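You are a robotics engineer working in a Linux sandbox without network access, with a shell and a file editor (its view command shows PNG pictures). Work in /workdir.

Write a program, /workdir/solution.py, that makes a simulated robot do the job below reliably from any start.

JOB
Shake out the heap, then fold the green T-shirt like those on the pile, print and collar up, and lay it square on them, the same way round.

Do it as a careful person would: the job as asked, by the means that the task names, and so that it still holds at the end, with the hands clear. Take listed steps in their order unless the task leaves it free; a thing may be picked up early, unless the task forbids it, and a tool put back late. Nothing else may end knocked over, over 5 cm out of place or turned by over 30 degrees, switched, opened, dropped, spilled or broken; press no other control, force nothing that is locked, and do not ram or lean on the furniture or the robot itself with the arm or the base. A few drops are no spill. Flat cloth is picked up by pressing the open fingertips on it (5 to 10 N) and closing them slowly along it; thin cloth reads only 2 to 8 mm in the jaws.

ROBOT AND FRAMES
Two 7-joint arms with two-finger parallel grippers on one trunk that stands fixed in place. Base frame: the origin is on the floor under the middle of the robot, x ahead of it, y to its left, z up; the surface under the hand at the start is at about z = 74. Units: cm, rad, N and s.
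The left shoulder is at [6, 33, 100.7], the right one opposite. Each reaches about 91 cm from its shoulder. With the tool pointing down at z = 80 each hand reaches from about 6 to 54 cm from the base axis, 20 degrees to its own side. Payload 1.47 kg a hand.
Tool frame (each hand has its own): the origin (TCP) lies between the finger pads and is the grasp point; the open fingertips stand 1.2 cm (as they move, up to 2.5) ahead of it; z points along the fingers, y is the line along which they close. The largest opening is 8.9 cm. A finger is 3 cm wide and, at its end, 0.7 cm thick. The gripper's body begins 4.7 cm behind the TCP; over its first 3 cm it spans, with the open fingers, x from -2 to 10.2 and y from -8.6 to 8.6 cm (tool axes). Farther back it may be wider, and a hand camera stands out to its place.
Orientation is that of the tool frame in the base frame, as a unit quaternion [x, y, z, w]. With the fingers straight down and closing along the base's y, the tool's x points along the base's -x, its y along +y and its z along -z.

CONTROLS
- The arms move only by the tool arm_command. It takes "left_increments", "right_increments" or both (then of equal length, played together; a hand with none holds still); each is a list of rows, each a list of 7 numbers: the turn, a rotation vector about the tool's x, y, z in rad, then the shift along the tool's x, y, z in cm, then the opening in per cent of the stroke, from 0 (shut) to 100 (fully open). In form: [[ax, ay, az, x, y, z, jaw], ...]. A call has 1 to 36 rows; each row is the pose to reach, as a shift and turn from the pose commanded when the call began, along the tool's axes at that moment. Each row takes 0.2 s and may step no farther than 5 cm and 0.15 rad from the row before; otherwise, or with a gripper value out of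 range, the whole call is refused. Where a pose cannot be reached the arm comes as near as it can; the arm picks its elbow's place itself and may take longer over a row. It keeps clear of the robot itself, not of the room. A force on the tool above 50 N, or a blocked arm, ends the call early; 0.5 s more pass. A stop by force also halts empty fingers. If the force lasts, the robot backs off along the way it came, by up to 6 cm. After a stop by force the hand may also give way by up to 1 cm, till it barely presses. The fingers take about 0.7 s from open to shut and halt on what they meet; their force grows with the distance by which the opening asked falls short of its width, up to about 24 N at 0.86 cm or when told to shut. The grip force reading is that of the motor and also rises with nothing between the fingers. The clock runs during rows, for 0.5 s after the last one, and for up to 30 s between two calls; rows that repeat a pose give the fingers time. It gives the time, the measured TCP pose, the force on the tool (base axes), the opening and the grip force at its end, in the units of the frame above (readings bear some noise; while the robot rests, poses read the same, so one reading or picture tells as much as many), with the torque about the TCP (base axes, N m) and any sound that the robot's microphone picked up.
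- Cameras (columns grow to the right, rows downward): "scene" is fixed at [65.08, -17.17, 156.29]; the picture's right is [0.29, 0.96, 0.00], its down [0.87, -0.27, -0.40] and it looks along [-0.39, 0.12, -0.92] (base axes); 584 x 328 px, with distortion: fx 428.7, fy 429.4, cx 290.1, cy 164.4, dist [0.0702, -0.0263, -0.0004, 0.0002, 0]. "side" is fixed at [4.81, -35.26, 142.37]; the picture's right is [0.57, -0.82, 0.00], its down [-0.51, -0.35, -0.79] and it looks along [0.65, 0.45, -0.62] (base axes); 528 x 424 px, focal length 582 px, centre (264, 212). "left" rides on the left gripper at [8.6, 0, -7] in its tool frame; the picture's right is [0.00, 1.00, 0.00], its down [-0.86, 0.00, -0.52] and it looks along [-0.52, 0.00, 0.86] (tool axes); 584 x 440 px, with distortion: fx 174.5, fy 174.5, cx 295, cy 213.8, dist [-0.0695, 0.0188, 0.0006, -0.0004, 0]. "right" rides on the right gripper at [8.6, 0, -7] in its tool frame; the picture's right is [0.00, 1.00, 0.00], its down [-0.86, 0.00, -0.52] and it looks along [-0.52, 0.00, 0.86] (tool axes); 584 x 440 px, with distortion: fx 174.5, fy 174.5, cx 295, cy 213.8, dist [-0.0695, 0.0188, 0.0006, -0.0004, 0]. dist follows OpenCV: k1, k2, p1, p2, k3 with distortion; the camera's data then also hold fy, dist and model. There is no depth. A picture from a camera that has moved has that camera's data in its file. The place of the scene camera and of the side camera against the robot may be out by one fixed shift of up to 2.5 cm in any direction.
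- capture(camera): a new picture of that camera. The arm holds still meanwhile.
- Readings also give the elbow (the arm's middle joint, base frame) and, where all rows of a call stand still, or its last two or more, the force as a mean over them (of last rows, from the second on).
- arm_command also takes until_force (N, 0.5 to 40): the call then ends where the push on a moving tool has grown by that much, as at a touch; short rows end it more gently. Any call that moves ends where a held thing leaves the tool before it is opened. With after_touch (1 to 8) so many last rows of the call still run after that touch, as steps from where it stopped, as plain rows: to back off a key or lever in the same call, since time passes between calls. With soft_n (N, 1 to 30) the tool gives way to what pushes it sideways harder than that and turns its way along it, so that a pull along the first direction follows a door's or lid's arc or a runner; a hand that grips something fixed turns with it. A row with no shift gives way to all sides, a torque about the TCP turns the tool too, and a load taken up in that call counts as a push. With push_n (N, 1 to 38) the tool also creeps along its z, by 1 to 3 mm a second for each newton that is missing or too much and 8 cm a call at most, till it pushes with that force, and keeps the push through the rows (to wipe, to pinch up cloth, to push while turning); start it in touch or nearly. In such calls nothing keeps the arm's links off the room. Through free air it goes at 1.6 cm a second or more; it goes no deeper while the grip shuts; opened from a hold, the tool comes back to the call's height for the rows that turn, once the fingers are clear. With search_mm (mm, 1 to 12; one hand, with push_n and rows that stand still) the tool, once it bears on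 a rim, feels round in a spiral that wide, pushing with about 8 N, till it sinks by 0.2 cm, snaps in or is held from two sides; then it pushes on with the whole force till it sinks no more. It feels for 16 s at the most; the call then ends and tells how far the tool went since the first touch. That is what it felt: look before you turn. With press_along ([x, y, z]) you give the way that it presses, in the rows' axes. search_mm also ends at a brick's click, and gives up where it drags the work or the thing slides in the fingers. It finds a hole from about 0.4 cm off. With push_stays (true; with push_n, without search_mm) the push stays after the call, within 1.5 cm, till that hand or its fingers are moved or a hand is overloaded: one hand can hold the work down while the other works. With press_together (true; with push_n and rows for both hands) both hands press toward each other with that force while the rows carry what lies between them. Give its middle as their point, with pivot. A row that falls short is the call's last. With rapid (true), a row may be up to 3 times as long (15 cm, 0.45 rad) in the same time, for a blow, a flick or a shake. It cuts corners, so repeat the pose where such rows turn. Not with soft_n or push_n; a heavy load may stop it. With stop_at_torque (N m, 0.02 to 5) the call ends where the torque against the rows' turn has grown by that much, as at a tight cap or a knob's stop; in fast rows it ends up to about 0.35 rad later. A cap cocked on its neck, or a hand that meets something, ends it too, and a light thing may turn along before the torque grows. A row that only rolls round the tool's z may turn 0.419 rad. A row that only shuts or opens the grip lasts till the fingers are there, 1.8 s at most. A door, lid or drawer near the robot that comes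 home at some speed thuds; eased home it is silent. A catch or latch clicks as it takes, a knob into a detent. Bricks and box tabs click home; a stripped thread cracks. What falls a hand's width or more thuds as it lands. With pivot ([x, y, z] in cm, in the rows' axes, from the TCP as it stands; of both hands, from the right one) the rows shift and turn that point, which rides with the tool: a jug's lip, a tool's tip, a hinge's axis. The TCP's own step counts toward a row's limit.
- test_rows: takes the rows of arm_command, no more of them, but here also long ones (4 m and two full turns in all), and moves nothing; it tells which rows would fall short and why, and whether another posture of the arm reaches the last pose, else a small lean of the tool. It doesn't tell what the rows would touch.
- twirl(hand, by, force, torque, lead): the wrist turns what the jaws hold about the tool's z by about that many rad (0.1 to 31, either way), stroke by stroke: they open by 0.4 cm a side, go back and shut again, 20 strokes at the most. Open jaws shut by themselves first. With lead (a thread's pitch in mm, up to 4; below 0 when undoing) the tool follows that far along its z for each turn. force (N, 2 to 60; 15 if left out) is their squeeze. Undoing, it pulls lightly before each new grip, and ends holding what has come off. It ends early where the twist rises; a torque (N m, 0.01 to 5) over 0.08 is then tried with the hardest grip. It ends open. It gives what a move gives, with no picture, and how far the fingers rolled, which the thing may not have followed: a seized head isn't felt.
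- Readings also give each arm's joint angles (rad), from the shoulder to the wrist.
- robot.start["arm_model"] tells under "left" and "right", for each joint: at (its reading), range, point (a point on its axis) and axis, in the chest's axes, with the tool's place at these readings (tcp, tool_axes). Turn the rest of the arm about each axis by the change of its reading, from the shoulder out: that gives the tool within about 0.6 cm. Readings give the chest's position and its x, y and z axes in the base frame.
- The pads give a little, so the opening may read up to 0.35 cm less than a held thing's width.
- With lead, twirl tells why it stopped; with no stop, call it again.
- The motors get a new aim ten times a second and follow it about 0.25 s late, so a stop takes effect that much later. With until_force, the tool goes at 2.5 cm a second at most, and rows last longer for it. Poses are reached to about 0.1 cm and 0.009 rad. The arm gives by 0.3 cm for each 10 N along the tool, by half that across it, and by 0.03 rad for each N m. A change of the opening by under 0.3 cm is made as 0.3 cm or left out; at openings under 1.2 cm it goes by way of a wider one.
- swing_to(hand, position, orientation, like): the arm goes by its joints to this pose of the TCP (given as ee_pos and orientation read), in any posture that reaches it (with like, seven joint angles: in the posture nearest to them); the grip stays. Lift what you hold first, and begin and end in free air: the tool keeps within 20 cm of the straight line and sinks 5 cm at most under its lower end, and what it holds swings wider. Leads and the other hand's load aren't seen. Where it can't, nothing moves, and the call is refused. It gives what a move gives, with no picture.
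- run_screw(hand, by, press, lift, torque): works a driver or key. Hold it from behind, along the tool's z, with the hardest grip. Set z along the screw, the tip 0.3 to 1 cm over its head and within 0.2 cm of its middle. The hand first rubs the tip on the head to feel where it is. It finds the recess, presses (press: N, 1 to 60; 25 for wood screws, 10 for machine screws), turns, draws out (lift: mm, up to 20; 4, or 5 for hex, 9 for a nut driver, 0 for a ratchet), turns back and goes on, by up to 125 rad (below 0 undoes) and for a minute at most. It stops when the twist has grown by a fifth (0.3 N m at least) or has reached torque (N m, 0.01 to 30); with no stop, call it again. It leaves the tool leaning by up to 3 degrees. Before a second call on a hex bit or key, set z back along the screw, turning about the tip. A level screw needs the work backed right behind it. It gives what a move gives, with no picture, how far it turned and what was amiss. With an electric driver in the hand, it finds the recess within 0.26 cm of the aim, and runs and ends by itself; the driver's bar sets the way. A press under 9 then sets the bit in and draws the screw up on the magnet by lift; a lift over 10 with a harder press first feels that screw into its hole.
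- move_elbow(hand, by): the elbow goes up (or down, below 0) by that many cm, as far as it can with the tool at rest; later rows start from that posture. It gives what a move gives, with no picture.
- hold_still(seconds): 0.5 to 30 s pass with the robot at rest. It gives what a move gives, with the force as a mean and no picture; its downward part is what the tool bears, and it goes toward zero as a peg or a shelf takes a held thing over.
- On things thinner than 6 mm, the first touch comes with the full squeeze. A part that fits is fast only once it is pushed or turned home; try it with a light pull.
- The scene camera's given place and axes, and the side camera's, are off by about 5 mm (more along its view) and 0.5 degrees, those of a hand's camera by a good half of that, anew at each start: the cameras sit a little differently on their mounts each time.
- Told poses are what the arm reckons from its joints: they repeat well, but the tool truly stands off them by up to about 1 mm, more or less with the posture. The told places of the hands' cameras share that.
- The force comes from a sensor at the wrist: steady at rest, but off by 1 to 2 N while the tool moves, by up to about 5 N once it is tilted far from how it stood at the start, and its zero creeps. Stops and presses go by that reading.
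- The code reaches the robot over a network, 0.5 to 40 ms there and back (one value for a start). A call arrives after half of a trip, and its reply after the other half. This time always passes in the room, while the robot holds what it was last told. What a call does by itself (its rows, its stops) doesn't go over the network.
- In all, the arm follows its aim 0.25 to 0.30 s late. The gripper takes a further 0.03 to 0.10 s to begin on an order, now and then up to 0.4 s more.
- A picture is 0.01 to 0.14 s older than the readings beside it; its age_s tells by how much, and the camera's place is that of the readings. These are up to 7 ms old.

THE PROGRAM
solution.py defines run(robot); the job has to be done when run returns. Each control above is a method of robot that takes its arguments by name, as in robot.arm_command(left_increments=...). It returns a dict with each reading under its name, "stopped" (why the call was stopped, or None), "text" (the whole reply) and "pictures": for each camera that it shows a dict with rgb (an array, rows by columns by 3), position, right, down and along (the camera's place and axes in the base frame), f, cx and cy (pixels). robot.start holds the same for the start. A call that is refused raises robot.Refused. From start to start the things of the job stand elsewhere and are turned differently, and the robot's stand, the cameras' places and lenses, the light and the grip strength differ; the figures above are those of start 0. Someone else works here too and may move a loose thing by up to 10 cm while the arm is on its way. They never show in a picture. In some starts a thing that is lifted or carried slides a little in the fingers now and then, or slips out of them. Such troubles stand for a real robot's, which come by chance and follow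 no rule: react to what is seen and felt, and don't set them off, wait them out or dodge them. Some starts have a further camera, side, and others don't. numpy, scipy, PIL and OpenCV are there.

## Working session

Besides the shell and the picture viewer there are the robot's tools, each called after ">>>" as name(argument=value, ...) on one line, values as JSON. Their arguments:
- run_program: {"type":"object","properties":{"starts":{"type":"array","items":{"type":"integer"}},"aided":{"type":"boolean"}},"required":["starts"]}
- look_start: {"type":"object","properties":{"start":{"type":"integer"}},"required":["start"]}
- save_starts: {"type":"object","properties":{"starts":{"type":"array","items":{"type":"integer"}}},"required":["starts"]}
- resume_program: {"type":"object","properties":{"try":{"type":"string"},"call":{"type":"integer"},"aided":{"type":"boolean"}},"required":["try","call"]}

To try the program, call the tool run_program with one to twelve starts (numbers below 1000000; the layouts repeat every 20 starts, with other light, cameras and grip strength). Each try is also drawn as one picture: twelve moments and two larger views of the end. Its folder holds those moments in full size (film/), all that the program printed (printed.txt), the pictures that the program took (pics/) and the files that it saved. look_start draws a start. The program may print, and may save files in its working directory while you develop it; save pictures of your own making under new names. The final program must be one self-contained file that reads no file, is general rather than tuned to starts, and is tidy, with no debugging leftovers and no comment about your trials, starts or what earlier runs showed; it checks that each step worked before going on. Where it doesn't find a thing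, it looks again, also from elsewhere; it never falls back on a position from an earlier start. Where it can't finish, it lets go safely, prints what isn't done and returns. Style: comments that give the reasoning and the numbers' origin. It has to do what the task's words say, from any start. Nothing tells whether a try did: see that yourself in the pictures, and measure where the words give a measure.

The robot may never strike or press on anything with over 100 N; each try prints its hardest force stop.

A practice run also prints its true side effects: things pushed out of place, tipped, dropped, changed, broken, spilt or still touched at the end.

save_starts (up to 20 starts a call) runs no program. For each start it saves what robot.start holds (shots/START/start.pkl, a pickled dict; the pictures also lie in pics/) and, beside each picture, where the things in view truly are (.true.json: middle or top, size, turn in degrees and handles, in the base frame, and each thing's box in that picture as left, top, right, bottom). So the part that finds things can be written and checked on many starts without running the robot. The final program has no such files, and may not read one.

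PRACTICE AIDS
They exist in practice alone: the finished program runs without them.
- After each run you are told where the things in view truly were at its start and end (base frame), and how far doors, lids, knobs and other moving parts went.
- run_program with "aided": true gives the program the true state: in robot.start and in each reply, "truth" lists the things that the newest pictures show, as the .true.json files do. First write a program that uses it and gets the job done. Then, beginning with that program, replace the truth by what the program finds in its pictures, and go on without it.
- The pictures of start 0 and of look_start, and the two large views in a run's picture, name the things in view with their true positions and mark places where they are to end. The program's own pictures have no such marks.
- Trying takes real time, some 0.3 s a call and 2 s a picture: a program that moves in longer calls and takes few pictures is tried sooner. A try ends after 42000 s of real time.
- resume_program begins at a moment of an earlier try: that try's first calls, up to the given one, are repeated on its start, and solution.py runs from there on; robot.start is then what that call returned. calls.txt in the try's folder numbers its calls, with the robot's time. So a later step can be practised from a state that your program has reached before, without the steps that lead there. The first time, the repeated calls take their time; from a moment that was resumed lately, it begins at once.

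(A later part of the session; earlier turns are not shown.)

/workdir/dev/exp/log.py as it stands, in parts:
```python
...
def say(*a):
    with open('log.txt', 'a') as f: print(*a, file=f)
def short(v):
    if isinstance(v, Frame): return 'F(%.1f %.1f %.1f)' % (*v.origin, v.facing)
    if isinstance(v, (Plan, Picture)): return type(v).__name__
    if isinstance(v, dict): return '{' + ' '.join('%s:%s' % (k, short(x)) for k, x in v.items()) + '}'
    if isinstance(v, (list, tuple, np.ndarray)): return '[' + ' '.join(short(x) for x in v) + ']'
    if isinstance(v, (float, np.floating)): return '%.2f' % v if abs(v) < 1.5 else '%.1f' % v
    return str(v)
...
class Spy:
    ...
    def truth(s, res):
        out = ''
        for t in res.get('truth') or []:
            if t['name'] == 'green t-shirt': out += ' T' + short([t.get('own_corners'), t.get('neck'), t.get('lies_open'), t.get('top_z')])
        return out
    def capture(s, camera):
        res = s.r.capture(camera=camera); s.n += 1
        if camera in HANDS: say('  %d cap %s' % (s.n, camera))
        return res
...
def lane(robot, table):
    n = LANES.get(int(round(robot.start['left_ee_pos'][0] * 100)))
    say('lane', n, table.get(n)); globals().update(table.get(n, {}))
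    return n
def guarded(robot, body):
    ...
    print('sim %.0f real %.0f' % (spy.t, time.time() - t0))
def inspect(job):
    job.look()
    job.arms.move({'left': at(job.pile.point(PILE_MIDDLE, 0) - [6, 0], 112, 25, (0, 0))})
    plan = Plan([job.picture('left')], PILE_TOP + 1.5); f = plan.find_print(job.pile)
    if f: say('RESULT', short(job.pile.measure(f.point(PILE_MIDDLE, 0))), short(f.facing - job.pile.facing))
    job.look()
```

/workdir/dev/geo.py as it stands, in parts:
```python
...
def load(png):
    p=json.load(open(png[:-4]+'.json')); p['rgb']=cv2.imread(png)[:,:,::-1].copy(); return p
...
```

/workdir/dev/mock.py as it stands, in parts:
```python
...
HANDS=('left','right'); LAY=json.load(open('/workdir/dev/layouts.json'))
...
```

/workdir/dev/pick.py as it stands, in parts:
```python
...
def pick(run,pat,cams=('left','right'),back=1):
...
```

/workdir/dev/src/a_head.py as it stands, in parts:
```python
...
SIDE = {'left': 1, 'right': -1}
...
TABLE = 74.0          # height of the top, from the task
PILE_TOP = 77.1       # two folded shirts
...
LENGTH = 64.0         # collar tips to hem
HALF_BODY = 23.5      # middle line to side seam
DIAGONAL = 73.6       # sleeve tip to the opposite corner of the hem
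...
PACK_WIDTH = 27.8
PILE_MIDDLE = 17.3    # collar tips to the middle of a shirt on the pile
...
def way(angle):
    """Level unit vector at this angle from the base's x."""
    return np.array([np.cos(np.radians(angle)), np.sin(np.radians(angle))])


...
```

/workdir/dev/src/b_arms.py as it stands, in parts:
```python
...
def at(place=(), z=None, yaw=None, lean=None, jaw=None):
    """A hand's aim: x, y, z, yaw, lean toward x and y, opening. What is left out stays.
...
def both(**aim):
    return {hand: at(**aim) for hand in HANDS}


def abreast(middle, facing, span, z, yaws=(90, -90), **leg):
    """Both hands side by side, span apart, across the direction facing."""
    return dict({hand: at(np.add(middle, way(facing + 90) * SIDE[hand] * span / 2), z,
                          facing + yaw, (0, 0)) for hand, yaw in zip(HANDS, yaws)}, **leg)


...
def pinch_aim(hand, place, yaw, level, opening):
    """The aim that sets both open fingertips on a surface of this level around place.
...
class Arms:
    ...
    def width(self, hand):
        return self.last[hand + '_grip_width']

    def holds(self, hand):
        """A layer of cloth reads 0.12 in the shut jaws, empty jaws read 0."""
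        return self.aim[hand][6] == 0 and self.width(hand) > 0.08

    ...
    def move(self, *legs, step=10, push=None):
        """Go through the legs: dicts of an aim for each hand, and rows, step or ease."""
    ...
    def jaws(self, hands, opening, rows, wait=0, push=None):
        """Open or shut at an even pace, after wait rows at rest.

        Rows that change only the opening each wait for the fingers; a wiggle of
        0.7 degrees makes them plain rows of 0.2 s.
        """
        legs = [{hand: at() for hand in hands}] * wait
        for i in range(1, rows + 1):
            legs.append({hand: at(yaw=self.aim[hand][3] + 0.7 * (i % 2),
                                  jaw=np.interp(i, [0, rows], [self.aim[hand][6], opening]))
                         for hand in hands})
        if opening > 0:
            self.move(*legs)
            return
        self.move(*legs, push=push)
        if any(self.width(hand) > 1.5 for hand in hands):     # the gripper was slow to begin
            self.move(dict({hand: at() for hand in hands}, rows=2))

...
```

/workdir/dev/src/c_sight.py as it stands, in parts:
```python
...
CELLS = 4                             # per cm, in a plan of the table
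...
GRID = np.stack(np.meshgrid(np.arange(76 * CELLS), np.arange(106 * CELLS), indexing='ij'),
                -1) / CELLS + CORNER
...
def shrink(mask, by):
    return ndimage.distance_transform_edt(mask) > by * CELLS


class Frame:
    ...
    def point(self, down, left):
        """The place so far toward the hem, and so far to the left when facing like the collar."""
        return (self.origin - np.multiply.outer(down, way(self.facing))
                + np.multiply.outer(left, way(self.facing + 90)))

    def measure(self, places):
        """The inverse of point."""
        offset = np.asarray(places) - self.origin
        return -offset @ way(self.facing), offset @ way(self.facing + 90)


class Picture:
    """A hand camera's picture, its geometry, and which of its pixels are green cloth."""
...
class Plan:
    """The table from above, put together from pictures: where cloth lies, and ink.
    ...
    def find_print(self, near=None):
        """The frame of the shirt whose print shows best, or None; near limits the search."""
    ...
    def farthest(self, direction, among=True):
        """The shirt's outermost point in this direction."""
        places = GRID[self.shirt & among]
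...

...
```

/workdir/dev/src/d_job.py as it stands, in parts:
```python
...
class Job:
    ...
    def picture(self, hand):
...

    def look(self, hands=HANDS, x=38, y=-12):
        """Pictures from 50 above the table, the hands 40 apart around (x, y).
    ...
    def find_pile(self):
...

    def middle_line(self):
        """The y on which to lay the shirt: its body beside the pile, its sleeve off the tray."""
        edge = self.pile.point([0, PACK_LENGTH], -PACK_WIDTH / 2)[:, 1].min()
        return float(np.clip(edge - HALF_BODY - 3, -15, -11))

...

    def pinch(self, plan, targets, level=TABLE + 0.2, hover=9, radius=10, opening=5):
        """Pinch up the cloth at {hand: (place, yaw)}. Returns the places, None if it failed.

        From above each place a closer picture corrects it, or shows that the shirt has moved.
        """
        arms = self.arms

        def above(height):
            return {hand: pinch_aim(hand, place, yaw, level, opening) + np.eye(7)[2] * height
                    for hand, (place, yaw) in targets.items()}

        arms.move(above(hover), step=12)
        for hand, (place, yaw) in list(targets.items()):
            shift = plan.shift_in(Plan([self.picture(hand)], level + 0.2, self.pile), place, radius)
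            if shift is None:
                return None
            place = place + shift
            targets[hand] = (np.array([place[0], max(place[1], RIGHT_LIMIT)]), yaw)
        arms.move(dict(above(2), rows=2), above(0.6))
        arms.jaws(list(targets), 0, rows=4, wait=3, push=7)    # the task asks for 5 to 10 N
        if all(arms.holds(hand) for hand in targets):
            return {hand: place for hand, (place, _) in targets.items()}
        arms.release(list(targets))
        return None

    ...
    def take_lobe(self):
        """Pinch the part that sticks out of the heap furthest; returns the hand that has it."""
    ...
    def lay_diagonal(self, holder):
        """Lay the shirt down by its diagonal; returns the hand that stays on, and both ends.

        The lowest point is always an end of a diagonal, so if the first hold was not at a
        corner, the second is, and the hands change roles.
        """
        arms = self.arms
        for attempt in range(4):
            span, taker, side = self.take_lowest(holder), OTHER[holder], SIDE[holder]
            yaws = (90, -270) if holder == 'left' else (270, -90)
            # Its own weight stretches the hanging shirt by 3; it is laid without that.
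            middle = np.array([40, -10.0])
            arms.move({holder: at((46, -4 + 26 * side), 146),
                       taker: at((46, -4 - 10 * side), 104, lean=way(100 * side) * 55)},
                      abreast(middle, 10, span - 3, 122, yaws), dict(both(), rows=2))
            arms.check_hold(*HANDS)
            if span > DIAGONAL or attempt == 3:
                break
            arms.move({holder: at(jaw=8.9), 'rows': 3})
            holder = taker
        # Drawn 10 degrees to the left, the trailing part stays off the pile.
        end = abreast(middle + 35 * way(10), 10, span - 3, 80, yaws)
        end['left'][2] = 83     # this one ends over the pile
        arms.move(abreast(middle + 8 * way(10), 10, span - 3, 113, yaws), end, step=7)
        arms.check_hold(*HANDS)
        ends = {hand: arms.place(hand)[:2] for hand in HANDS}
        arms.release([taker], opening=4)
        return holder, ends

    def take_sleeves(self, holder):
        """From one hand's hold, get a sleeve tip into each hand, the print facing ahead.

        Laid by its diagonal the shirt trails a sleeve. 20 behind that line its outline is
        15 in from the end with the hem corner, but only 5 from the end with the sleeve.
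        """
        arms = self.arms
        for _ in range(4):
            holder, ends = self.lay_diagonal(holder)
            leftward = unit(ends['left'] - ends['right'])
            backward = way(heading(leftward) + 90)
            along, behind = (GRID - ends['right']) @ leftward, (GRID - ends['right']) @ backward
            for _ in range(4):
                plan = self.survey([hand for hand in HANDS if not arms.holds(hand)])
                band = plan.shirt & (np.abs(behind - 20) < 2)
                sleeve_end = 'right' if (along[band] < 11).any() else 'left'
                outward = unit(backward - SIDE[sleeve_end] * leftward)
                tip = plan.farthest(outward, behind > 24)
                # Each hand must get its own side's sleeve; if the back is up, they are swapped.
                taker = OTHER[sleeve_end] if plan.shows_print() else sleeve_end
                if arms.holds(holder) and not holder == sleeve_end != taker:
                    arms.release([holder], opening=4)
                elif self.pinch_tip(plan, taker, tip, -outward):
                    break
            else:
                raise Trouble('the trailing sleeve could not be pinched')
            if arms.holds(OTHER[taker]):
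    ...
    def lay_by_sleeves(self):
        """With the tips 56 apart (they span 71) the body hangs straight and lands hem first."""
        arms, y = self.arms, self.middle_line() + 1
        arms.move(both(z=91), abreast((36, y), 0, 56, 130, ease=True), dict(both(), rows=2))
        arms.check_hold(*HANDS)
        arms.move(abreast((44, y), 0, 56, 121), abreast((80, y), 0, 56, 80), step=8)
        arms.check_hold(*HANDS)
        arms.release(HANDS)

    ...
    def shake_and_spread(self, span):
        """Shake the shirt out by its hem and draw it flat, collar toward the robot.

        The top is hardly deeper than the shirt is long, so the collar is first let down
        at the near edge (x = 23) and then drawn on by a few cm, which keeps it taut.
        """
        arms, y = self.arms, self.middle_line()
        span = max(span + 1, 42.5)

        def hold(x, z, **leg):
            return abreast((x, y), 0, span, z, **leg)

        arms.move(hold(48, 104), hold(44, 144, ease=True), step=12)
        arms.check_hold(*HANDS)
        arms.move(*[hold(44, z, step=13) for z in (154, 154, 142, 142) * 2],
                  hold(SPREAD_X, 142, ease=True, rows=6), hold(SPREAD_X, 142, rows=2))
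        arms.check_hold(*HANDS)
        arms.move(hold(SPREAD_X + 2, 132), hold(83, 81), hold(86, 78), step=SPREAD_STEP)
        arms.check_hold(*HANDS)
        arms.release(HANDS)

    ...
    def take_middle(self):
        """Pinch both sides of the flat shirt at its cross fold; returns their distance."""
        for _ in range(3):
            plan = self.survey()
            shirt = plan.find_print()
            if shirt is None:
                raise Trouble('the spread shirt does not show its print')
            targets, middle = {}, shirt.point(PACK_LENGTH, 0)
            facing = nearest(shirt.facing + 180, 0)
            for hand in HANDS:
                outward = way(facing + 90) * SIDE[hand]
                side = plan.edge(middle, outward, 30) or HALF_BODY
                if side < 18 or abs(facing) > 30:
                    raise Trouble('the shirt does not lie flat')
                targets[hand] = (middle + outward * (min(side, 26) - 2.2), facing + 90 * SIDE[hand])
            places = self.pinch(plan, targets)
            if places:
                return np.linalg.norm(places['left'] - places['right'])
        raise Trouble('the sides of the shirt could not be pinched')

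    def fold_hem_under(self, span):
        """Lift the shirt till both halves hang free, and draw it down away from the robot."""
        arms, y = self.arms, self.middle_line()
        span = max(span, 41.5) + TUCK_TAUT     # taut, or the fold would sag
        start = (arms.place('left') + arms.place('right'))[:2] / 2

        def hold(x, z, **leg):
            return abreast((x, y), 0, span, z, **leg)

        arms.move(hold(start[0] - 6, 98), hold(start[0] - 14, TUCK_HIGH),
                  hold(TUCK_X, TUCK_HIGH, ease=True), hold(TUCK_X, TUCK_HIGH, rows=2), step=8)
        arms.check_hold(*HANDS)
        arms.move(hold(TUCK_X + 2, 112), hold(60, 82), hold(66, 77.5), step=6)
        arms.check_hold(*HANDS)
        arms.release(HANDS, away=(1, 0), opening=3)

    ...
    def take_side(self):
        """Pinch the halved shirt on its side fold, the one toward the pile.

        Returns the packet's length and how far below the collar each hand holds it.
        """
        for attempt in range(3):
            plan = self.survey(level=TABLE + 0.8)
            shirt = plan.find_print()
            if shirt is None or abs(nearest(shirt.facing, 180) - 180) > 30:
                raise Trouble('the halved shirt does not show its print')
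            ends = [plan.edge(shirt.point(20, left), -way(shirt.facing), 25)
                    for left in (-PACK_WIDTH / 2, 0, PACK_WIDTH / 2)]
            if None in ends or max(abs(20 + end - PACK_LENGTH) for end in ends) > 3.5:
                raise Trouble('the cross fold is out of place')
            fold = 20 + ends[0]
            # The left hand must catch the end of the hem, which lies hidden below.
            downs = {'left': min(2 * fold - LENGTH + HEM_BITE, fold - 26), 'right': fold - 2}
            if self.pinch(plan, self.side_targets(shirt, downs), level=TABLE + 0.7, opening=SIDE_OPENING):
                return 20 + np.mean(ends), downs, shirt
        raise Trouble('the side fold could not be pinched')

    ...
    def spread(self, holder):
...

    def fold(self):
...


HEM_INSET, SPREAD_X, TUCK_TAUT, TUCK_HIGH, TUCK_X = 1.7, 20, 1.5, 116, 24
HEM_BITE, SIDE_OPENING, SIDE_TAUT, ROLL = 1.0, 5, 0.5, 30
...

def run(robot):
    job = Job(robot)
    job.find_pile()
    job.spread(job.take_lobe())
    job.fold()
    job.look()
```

View /workdir/view/t.jpg

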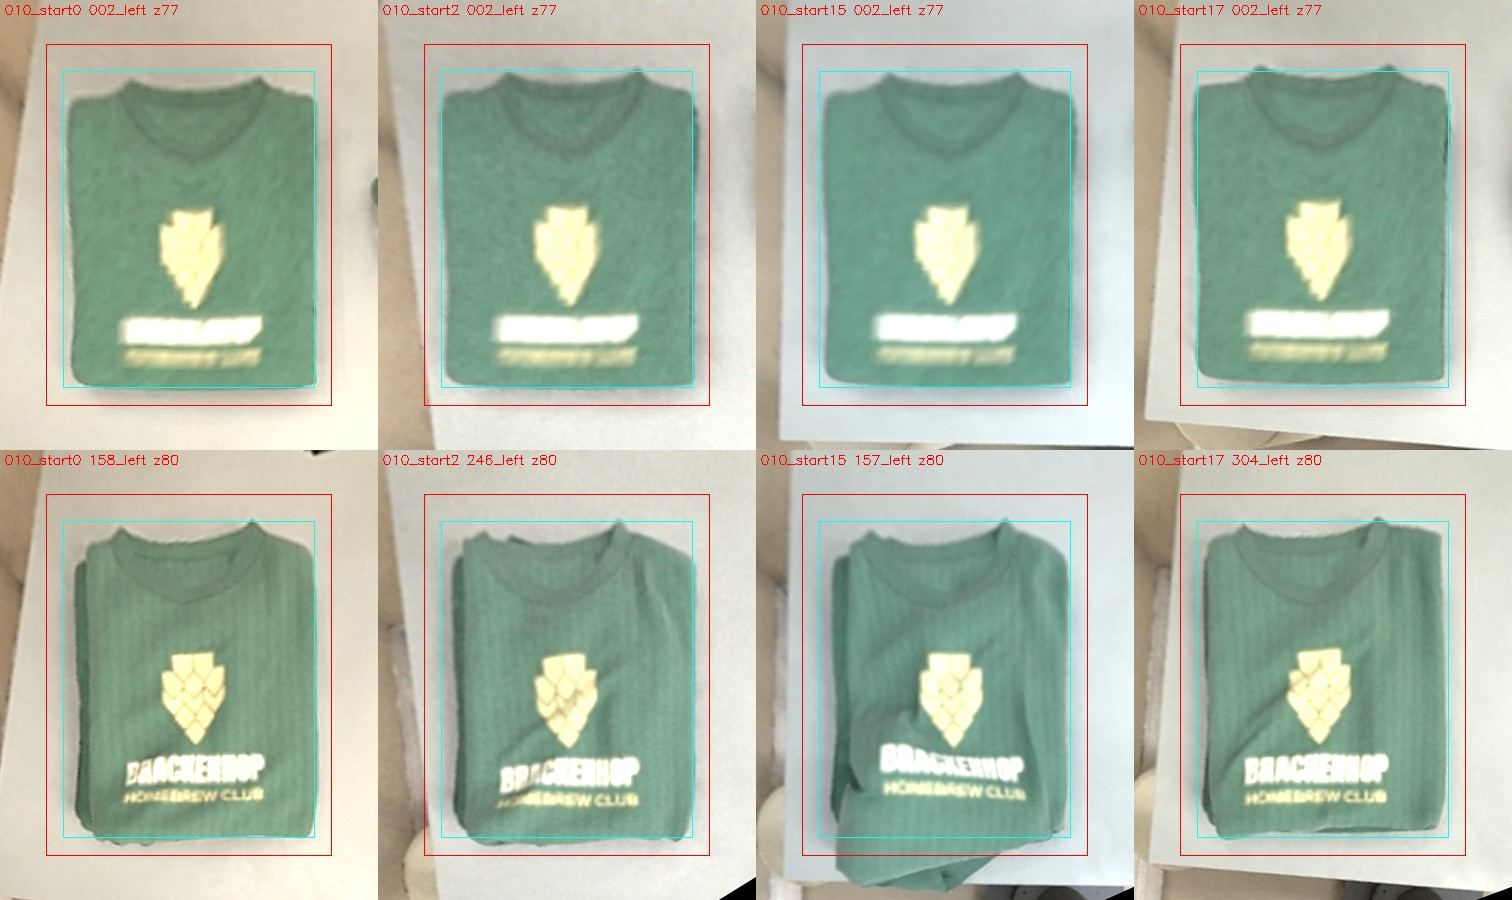

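View /workdir/view/u.jpg

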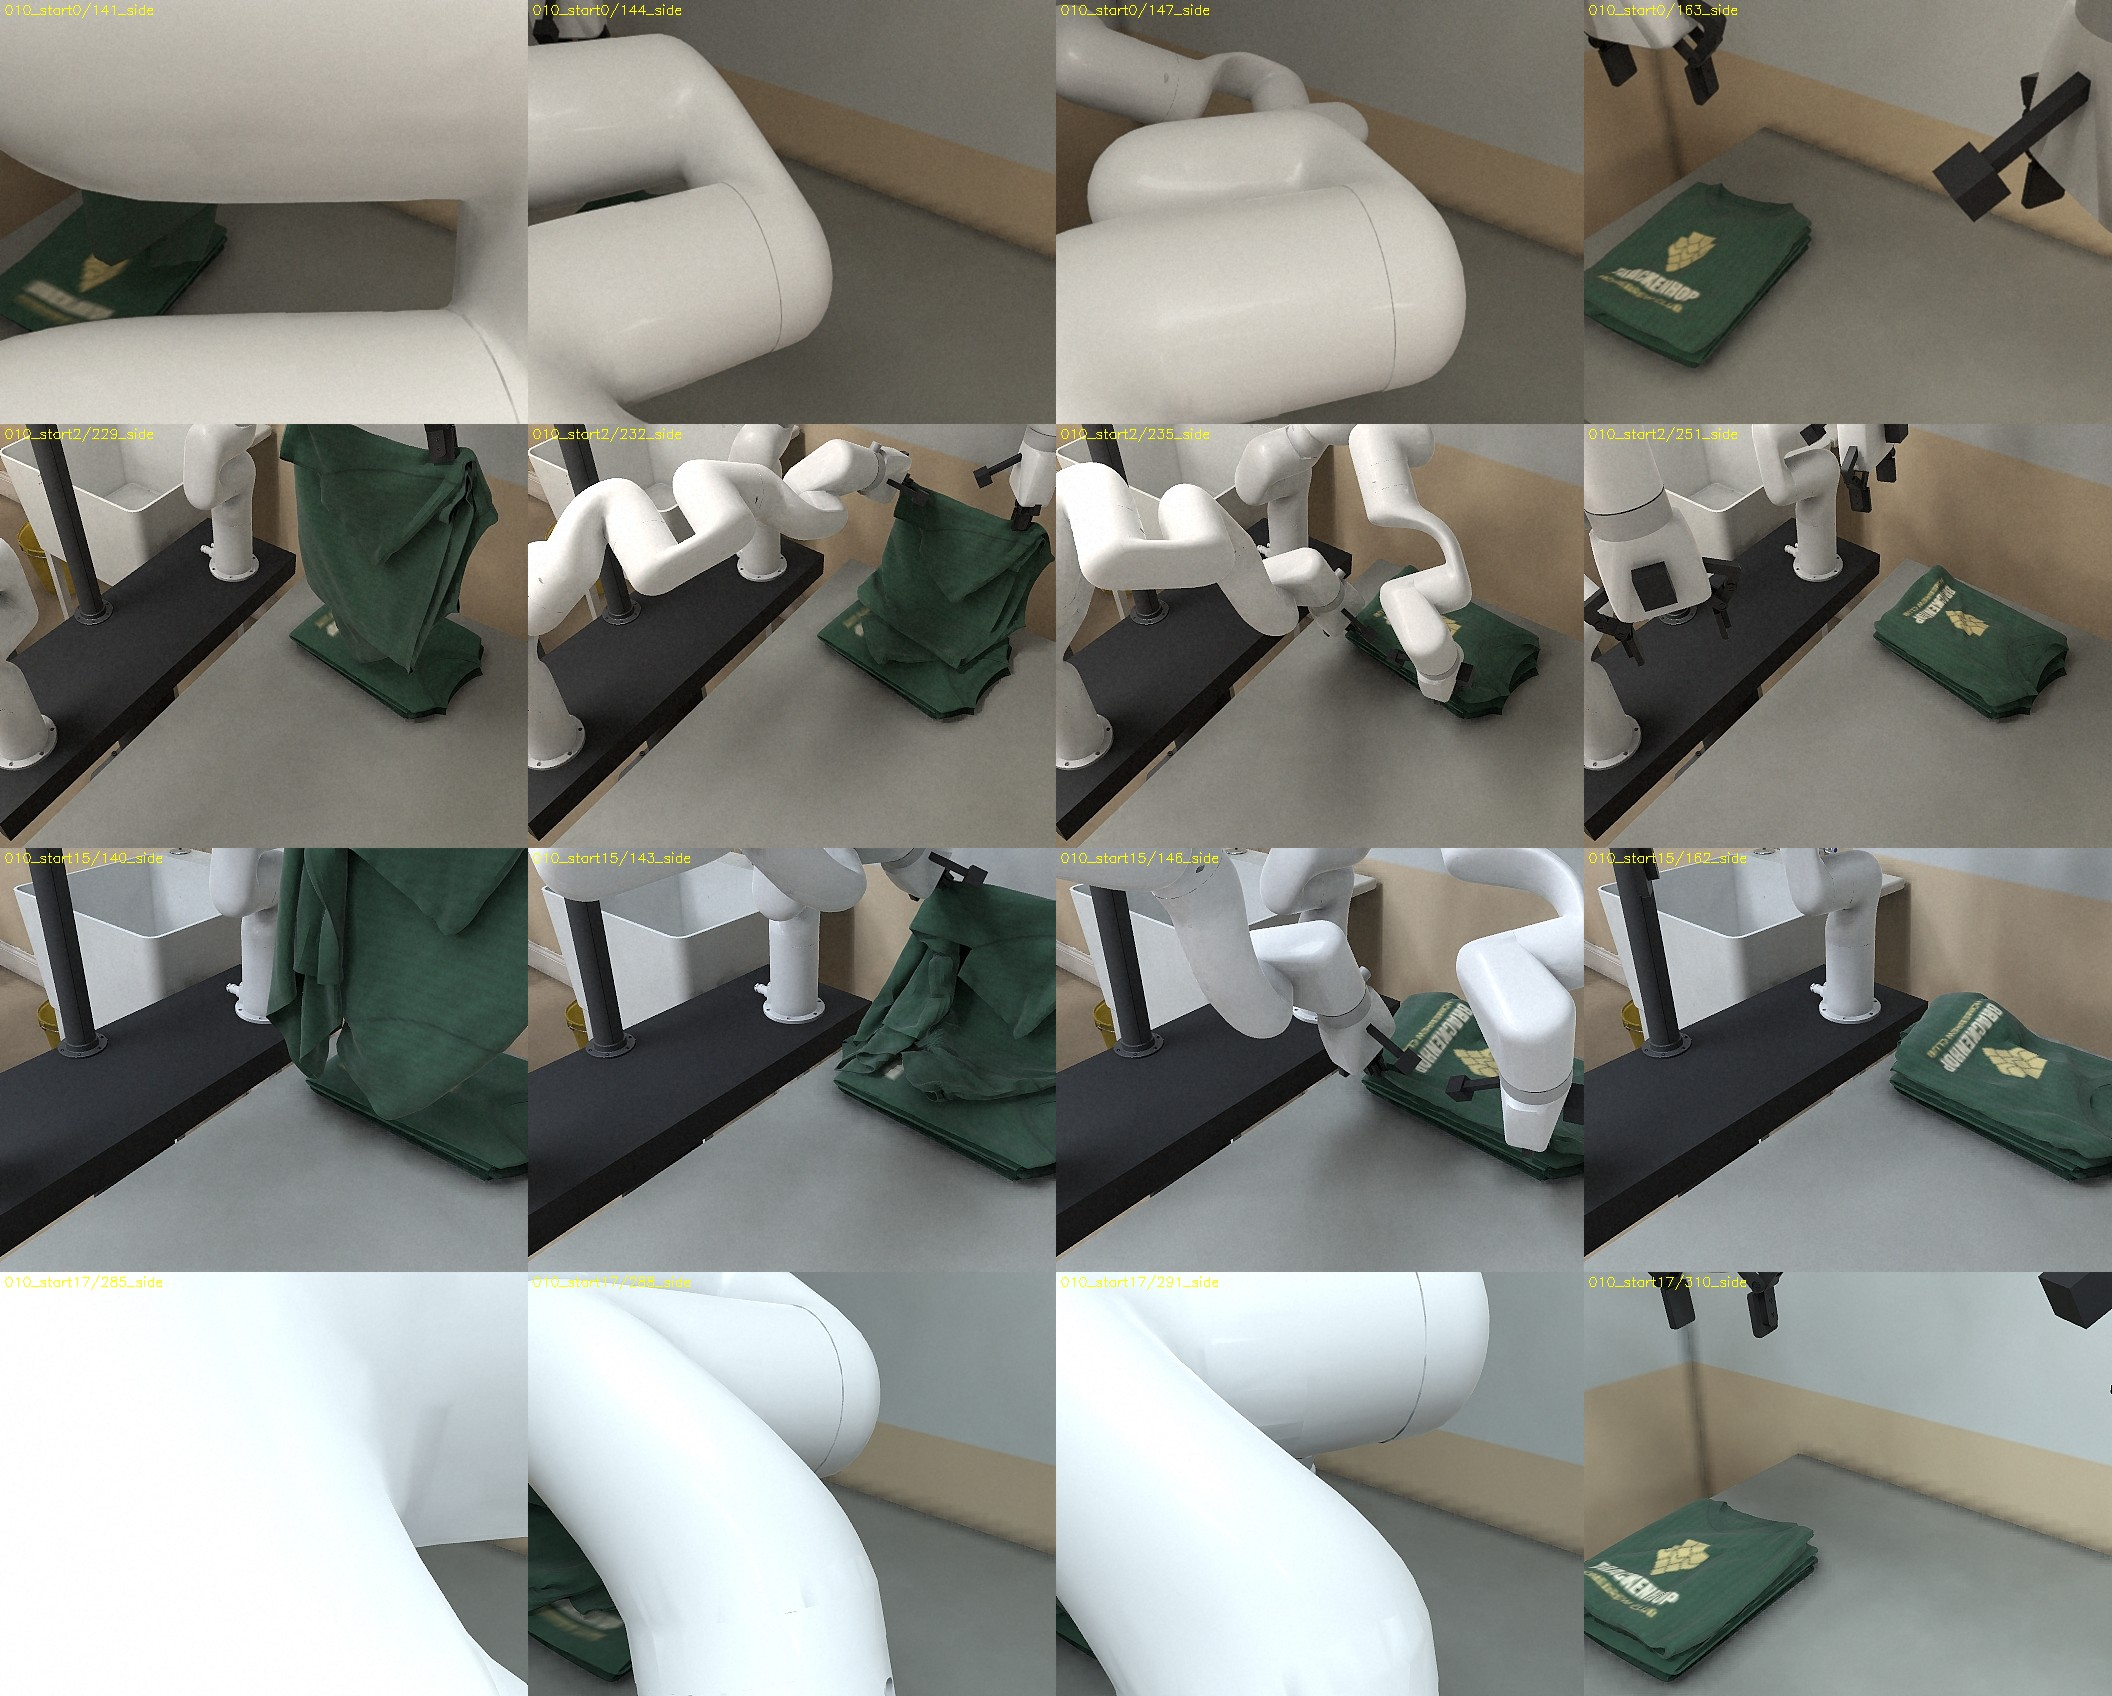

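```bash
cd /workdir; python3 - <<'EOF'
def sub(p,*pairs):
    s=open(p).read()
    for a,b in pairs:
        assert s.count(a)==1,(p,a,s.count(a)); s=s.replace(a,b)
    open(p,'w').write(s)
open('dev/ed.py','w').write('''def sub(p,*pairs):
    p='/workdir/dev/'+p; s=open(p).read()
    for a,b in pairs:
        assert s.count(a)==1,(p,a,s.count(a)); s=s.replace(a,b)
    open(p,'w').write(s)
def cut(p,a,b,new):
    p='/workdir/dev/'+p; s=open(p).read(); i=s.index(a); j=s.index(b,i) if b else len(s); open(p,'w').write(s[:i]+new+s[j:])
''')
sub('dev/src/b_arms.py',('''        """A layer of cloth reads 0.12 in the shut jaws, empty jaws read 0."""
        return self.aim[hand][6] == 0 and self.width(hand) > 0.08''','''        """Cloth reads 0.2 to 0.8 in the shut jaws, nothing 0, and a shirt of the pile over 2."""
        return self.aim[hand][6] == 0 and 0.08 < self.width(hand) < 1.6'''),
("if any(self.width(hand) > 1.5 for hand in hands):","if any(self.width(hand) > 1 for hand in hands):"))
sub('dev/src/d_job.py',
("np.clip(edge - HALF_BODY - 3, -15, -11)","np.clip(edge - HALF_BODY - 6, -18, -12)"),
("hover=9, radius=10, opening=5):","hover=9, radius=10, opening=5, by_print=False):"),
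("""            if shift is None:
                return None
            place = place + shift
""","""            if shift is None or by_print and np.linalg.norm(shift) > 1.8:
                return None
            place = place if by_print else place + shift
"""),
("if span > DIAGONAL or attempt == 3:","if span > DIAGONAL - 6 or attempt == 3:"),
("""                tip = plan.farthest(outward, behind > 24)
""","""                if np.count_nonzero(plan.shirt & (behind > 26)) < 80 * CELLS ** 2:
                    return self.take_sleeves(holder if arms.holds(holder) else self.take_lobe(), tries - 1)
                tip = plan.farthest(outward, behind > 24)
"""),
("def take_sleeves(self, holder):","def take_sleeves(self, holder, tries=4):"),
("""        for _ in range(4):
            holder, ends""","""        for _ in range(tries):
            holder, ends"""),
("arms, y = self.arms, self.middle_line() + 1","arms, y = self.arms, max(self.middle_line(), -16)"),
("abreast((36, y), 0, 56, 130, ease=True), dict(both(), rows=2))","abreast((46, y), 0, 56, 132), abreast((SLEEVE_X, y), 0, 56, 138, ease=True, rows=5),\n                  dict(both(), rows=2))"),
("arms.move(abreast((44, y), 0, 56, 121), abreast((80, y), 0, 56, 80), step=8)","arms.move(*[abreast((x, y), 0, 56, z) for x, z in ((SLEEVE_X + 2, 130), (44, 121), (80, 80))], step=7)"),
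("hold(SPREAD_X, 142, ease=True, rows=6), hold(SPREAD_X, 142, rows=2))","hold(SPREAD_X, 146, ease=True, rows=6), hold(SPREAD_X, 146, rows=2))"),
("hold(SPREAD_X + 2, 132)","hold(SPREAD_X + 3, 136)"),
("""                targets[hand] = (middle + outward * (min(side, 26) - 2.2), facing + 90 * SIDE[hand])
            places = self.pinch(plan, targets)""","""                place = middle + outward * (min(side, 26) - 2.2)
                # The fingers, 3 wide, must stay off the pile.
                place -= outward * max(0, self.pile.measure(place)[1] + PACK_WIDTH / 2 + 3.5)
                targets[hand] = (place, facing + 90 * SIDE[hand])
            places = self.pinch(plan, targets, by_print=True)"""),
("span = max(span, 41.5) + TUCK_TAUT","span += TUCK_TAUT"),
("arms.move(hold(TUCK_X + 2, 112), hold(60, 82), hold(66, 77.5), step=6)","arms.move(*[hold(*point) for point in TUCK_PATH], step=6)"),
("{'left': min(2 * fold - LENGTH + HEM_BITE, fold - 26), 'right': fold - 2}","{'left': fold - HEM_GRIP, 'right': fold - 2}"),
("level=TABLE + 0.7, opening=SIDE_OPENING)","level=TABLE + 0.5, opening=SIDE_OPENING, by_print=True)"),
)
s=open('dev/src/d_job.py').read(); a=s.index('HEM_INSET, SPREAD_X'); b=s.index('def run(')
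open('dev/src/d_job.py','w').write(s[:a]+'''HEM_INSET, SPREAD_X, TUCK_TAUT, TUCK_HIGH, TUCK_X = 1.7, 22, 1.0, 116, 22
HEM_GRIP, SIDE_OPENING, SIDE_TAUT, ROLL = 26, 6, 0, 15
SPREAD_STEP, SLEEVE_X = 6, 26
SIDE_YAW = {'left': 12, 'right': -188}
TUCK_PATH = [(24, 110), (42, 102), (62, 83), (67, 77.5)]
ZIG = [(7.5, 48), (30, 26), (27, 19), (3, 4.5), (1.5, 2)]


'''+s[b:])
s=open('dev/exp/log.py').read(); a=s.index('def inspect(job)')
open('dev/exp/log.py','w').write(s[:a]+'''def inspect(job, first=True):
    A, pile = job.arms, job.pile
    if first: job.look()
    ahead = np.r_[way(pile.facing + 90) * np.sin(np.radians(75)), -np.cos(np.radians(75))]
    A.move({'left': at(pile.point(PILE_MIDDLE, 0) + [8, 3], 112, 25, (0, 0)), 'right': at((45, -30), 105, -170)})
    A.move({'right': at(pile.point(PILE_MIDDLE, -32), 87, pile.facing + 90 - 360, way(pile.facing + 90) * 75)})
    say('INSPECT'); job.picture('right'); plan = Plan([job.picture('left')], PILE_TOP + 2); f = plan.find_print(pile)
    if f: say('RESULT', short(pile.measure(f.point(PILE_MIDDLE, 0))), short(f.facing - pile.facing))
    say(job.robot.truth(job.robot.capture('scene')))
    A.move({'right': at((45, -30), 105, -170, (0, 0))})
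def pat(job, places, jaw=7, depth=2.2):
    A, pile = job.arms, job.pile
    for down, left in places:
        aim = pinch_aim('left', pile.point(down, left), pile.facing + 90, PILE_TOP + depth, jaw)
        A.move({'left': aim + np.eye(7)[2] * 8}, {'left': aim, 'step': 3}, {'left': at(), 'rows': 2})
        A.move({'left': aim + np.eye(7)[2] * 8}); say(job.robot.truth(job.robot.capture('scene')))
''')
EOF
cat > dev/exp/r11.py <<'EOF'
def run(robot):
    n = lane(robot, {1: {}, 3: dict(ZIG=[(7.5, 48), (32, 25), (28, 19), (3, 4.5), (1.5, 2)]), 4: dict(ROLL=0, SIDE_TAUT=-0.5),
                     7: dict(SIDE_OPENING=7, HEM_GRIP=25), 16: dict(ZIG=[(4, 48), (16, 39), (33, 28), (30, 22), (3, 4.5), (1.5, 2)][1:], TUCK_X=20), 19: dict(ZIG=[(9, 48), (30, 28), (25, 20), (3, 4.5), (1, 2)], SIDE_TAUT=0.4)})
    def body(job):
        job.find_pile(); job.spread(job.take_lobe()); job.fold(); inspect(job)
        pat(job, [(30, 10), (22, 10)], depth=1.5 if n % 2 else 0.8); inspect(job, False)
    guarded(robot, body)
EOF
sed -i 's/16: dict(ZIG=\[(4, 48), (16, 39), (33, 28), (30, 22), (3, 4.5), (1.5, 2)\]\[1:\]/16: dict(ZIG=[(6, 48), (34, 27), (30, 21), (3, 4.5), (1.5, 2)]/' dev/exp/r11.py
python3 dev/kin.py "(1,3,4,7,16,19)" "x0=30,ZIG=[(7.5, 48), (32, 25), (28, 19), (3, 4.5), (1.5, 2)]"
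cat > /tmp/v.py <<'EOF'
import sys; sys.path.insert(0,'/workdir/dev')
import geo; from pick import pick
for f in ('a_head','b_arms','c_sight'): exec(open('/workdir/dev/src/%s.py'%f).read())
for n in (0,2,8,13,15,17):
    run='010_start%d'%n; P=pick(run,'< find_print')[0]; pics=[Picture(geo.load(f)) for f in P]; cast=dict(zip(HANDS,[p.cast for p in pics])); pile=Plan(pics,PILE_TOP).find_print()
    for fs in pick(run,'shows_print'):
        plan=Plan([Picture(geo.load(f),cast['left' if 'left' in f else 'right']) for f in fs],TABLE+.4,pile)
        behind=(GRID-[80.8,-40])@way(190); print(n,[int((plan.shirt&(behind>d)).sum()/16) for d in (22,26,30)],int(plan.pale[shrink(~shrink(~plan.shirt, 4), 5)].sum()/16))
EOF
python3 /tmp/v.py
```

```text
1 [44.9 28.5  8. ] 2:right j5/j7 limit 0.2 | 6:arms 8-12 0.2 | 6:arms 7-13 0.6 | 6:arms 6-13 0.8
3 [ 53.6  26.8 -11. ] 2:right j5/j7 limit 0.2 | 6:arms 8-12 -0.1 | 6:arms 7-13 0.5 | 6:arms 6-13 0.5 | 9:arms 13-8 1.5 | 10:arms 13-8 1.4 | 10:arms 12-8 -1.5
4 [ 47.5  26.4 -11. ] 2:right j5/j7 limit 0.2 | 6:arms 8-12 -0.1 | 6:arms 7-13 0.5 | 6:arms 6-13 0.5 | 8:arms 11-5 1.3 | 9:right trunk 0.2 | 10:arms 12-8 0.5
7 [50.3 31.  -1. ] 6:arms 4-4 1.5 | 10:arms 12-8 0.8
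16 [55.5 24.8 12. ] 1:right j5/j7 limit 0.2 | 2:right j5/j7 limit 0.2 | 6:arms 8-12 -0.1 | 6:arms 7-13 0.5 | 6:arms 6-13 0.5
19 [ 52.9  27.7 -12. ] 2:right j5/j7 limit 0.2 | 6:arms 8-12 -0.1 | 6:arms 7-13 0.5 | 6:arms 6-13 0.5 | 8:arms 12-5 1.4 | 8:arms 11-5 1.3 | 9:arms 13-8 1.5 | 10:arms 13-8 1.4 | 10:arms 12-8 -1.7
0 [434, 305, 172] 73
2 [428, 270, 127] 58
2 [416, 263, 123] 49
2 [602, 429, 262] 77
8 [45, 5, 0] 14
13 [452, 314, 173] 13
15 [451, 313, 168] 65
17 [423, 270, 123] 79
17 [433, 283, 135] 65
17 [518, 356, 202] 67
17 [509, 345, 193] 68
17 [521, 383, 232] 48
```

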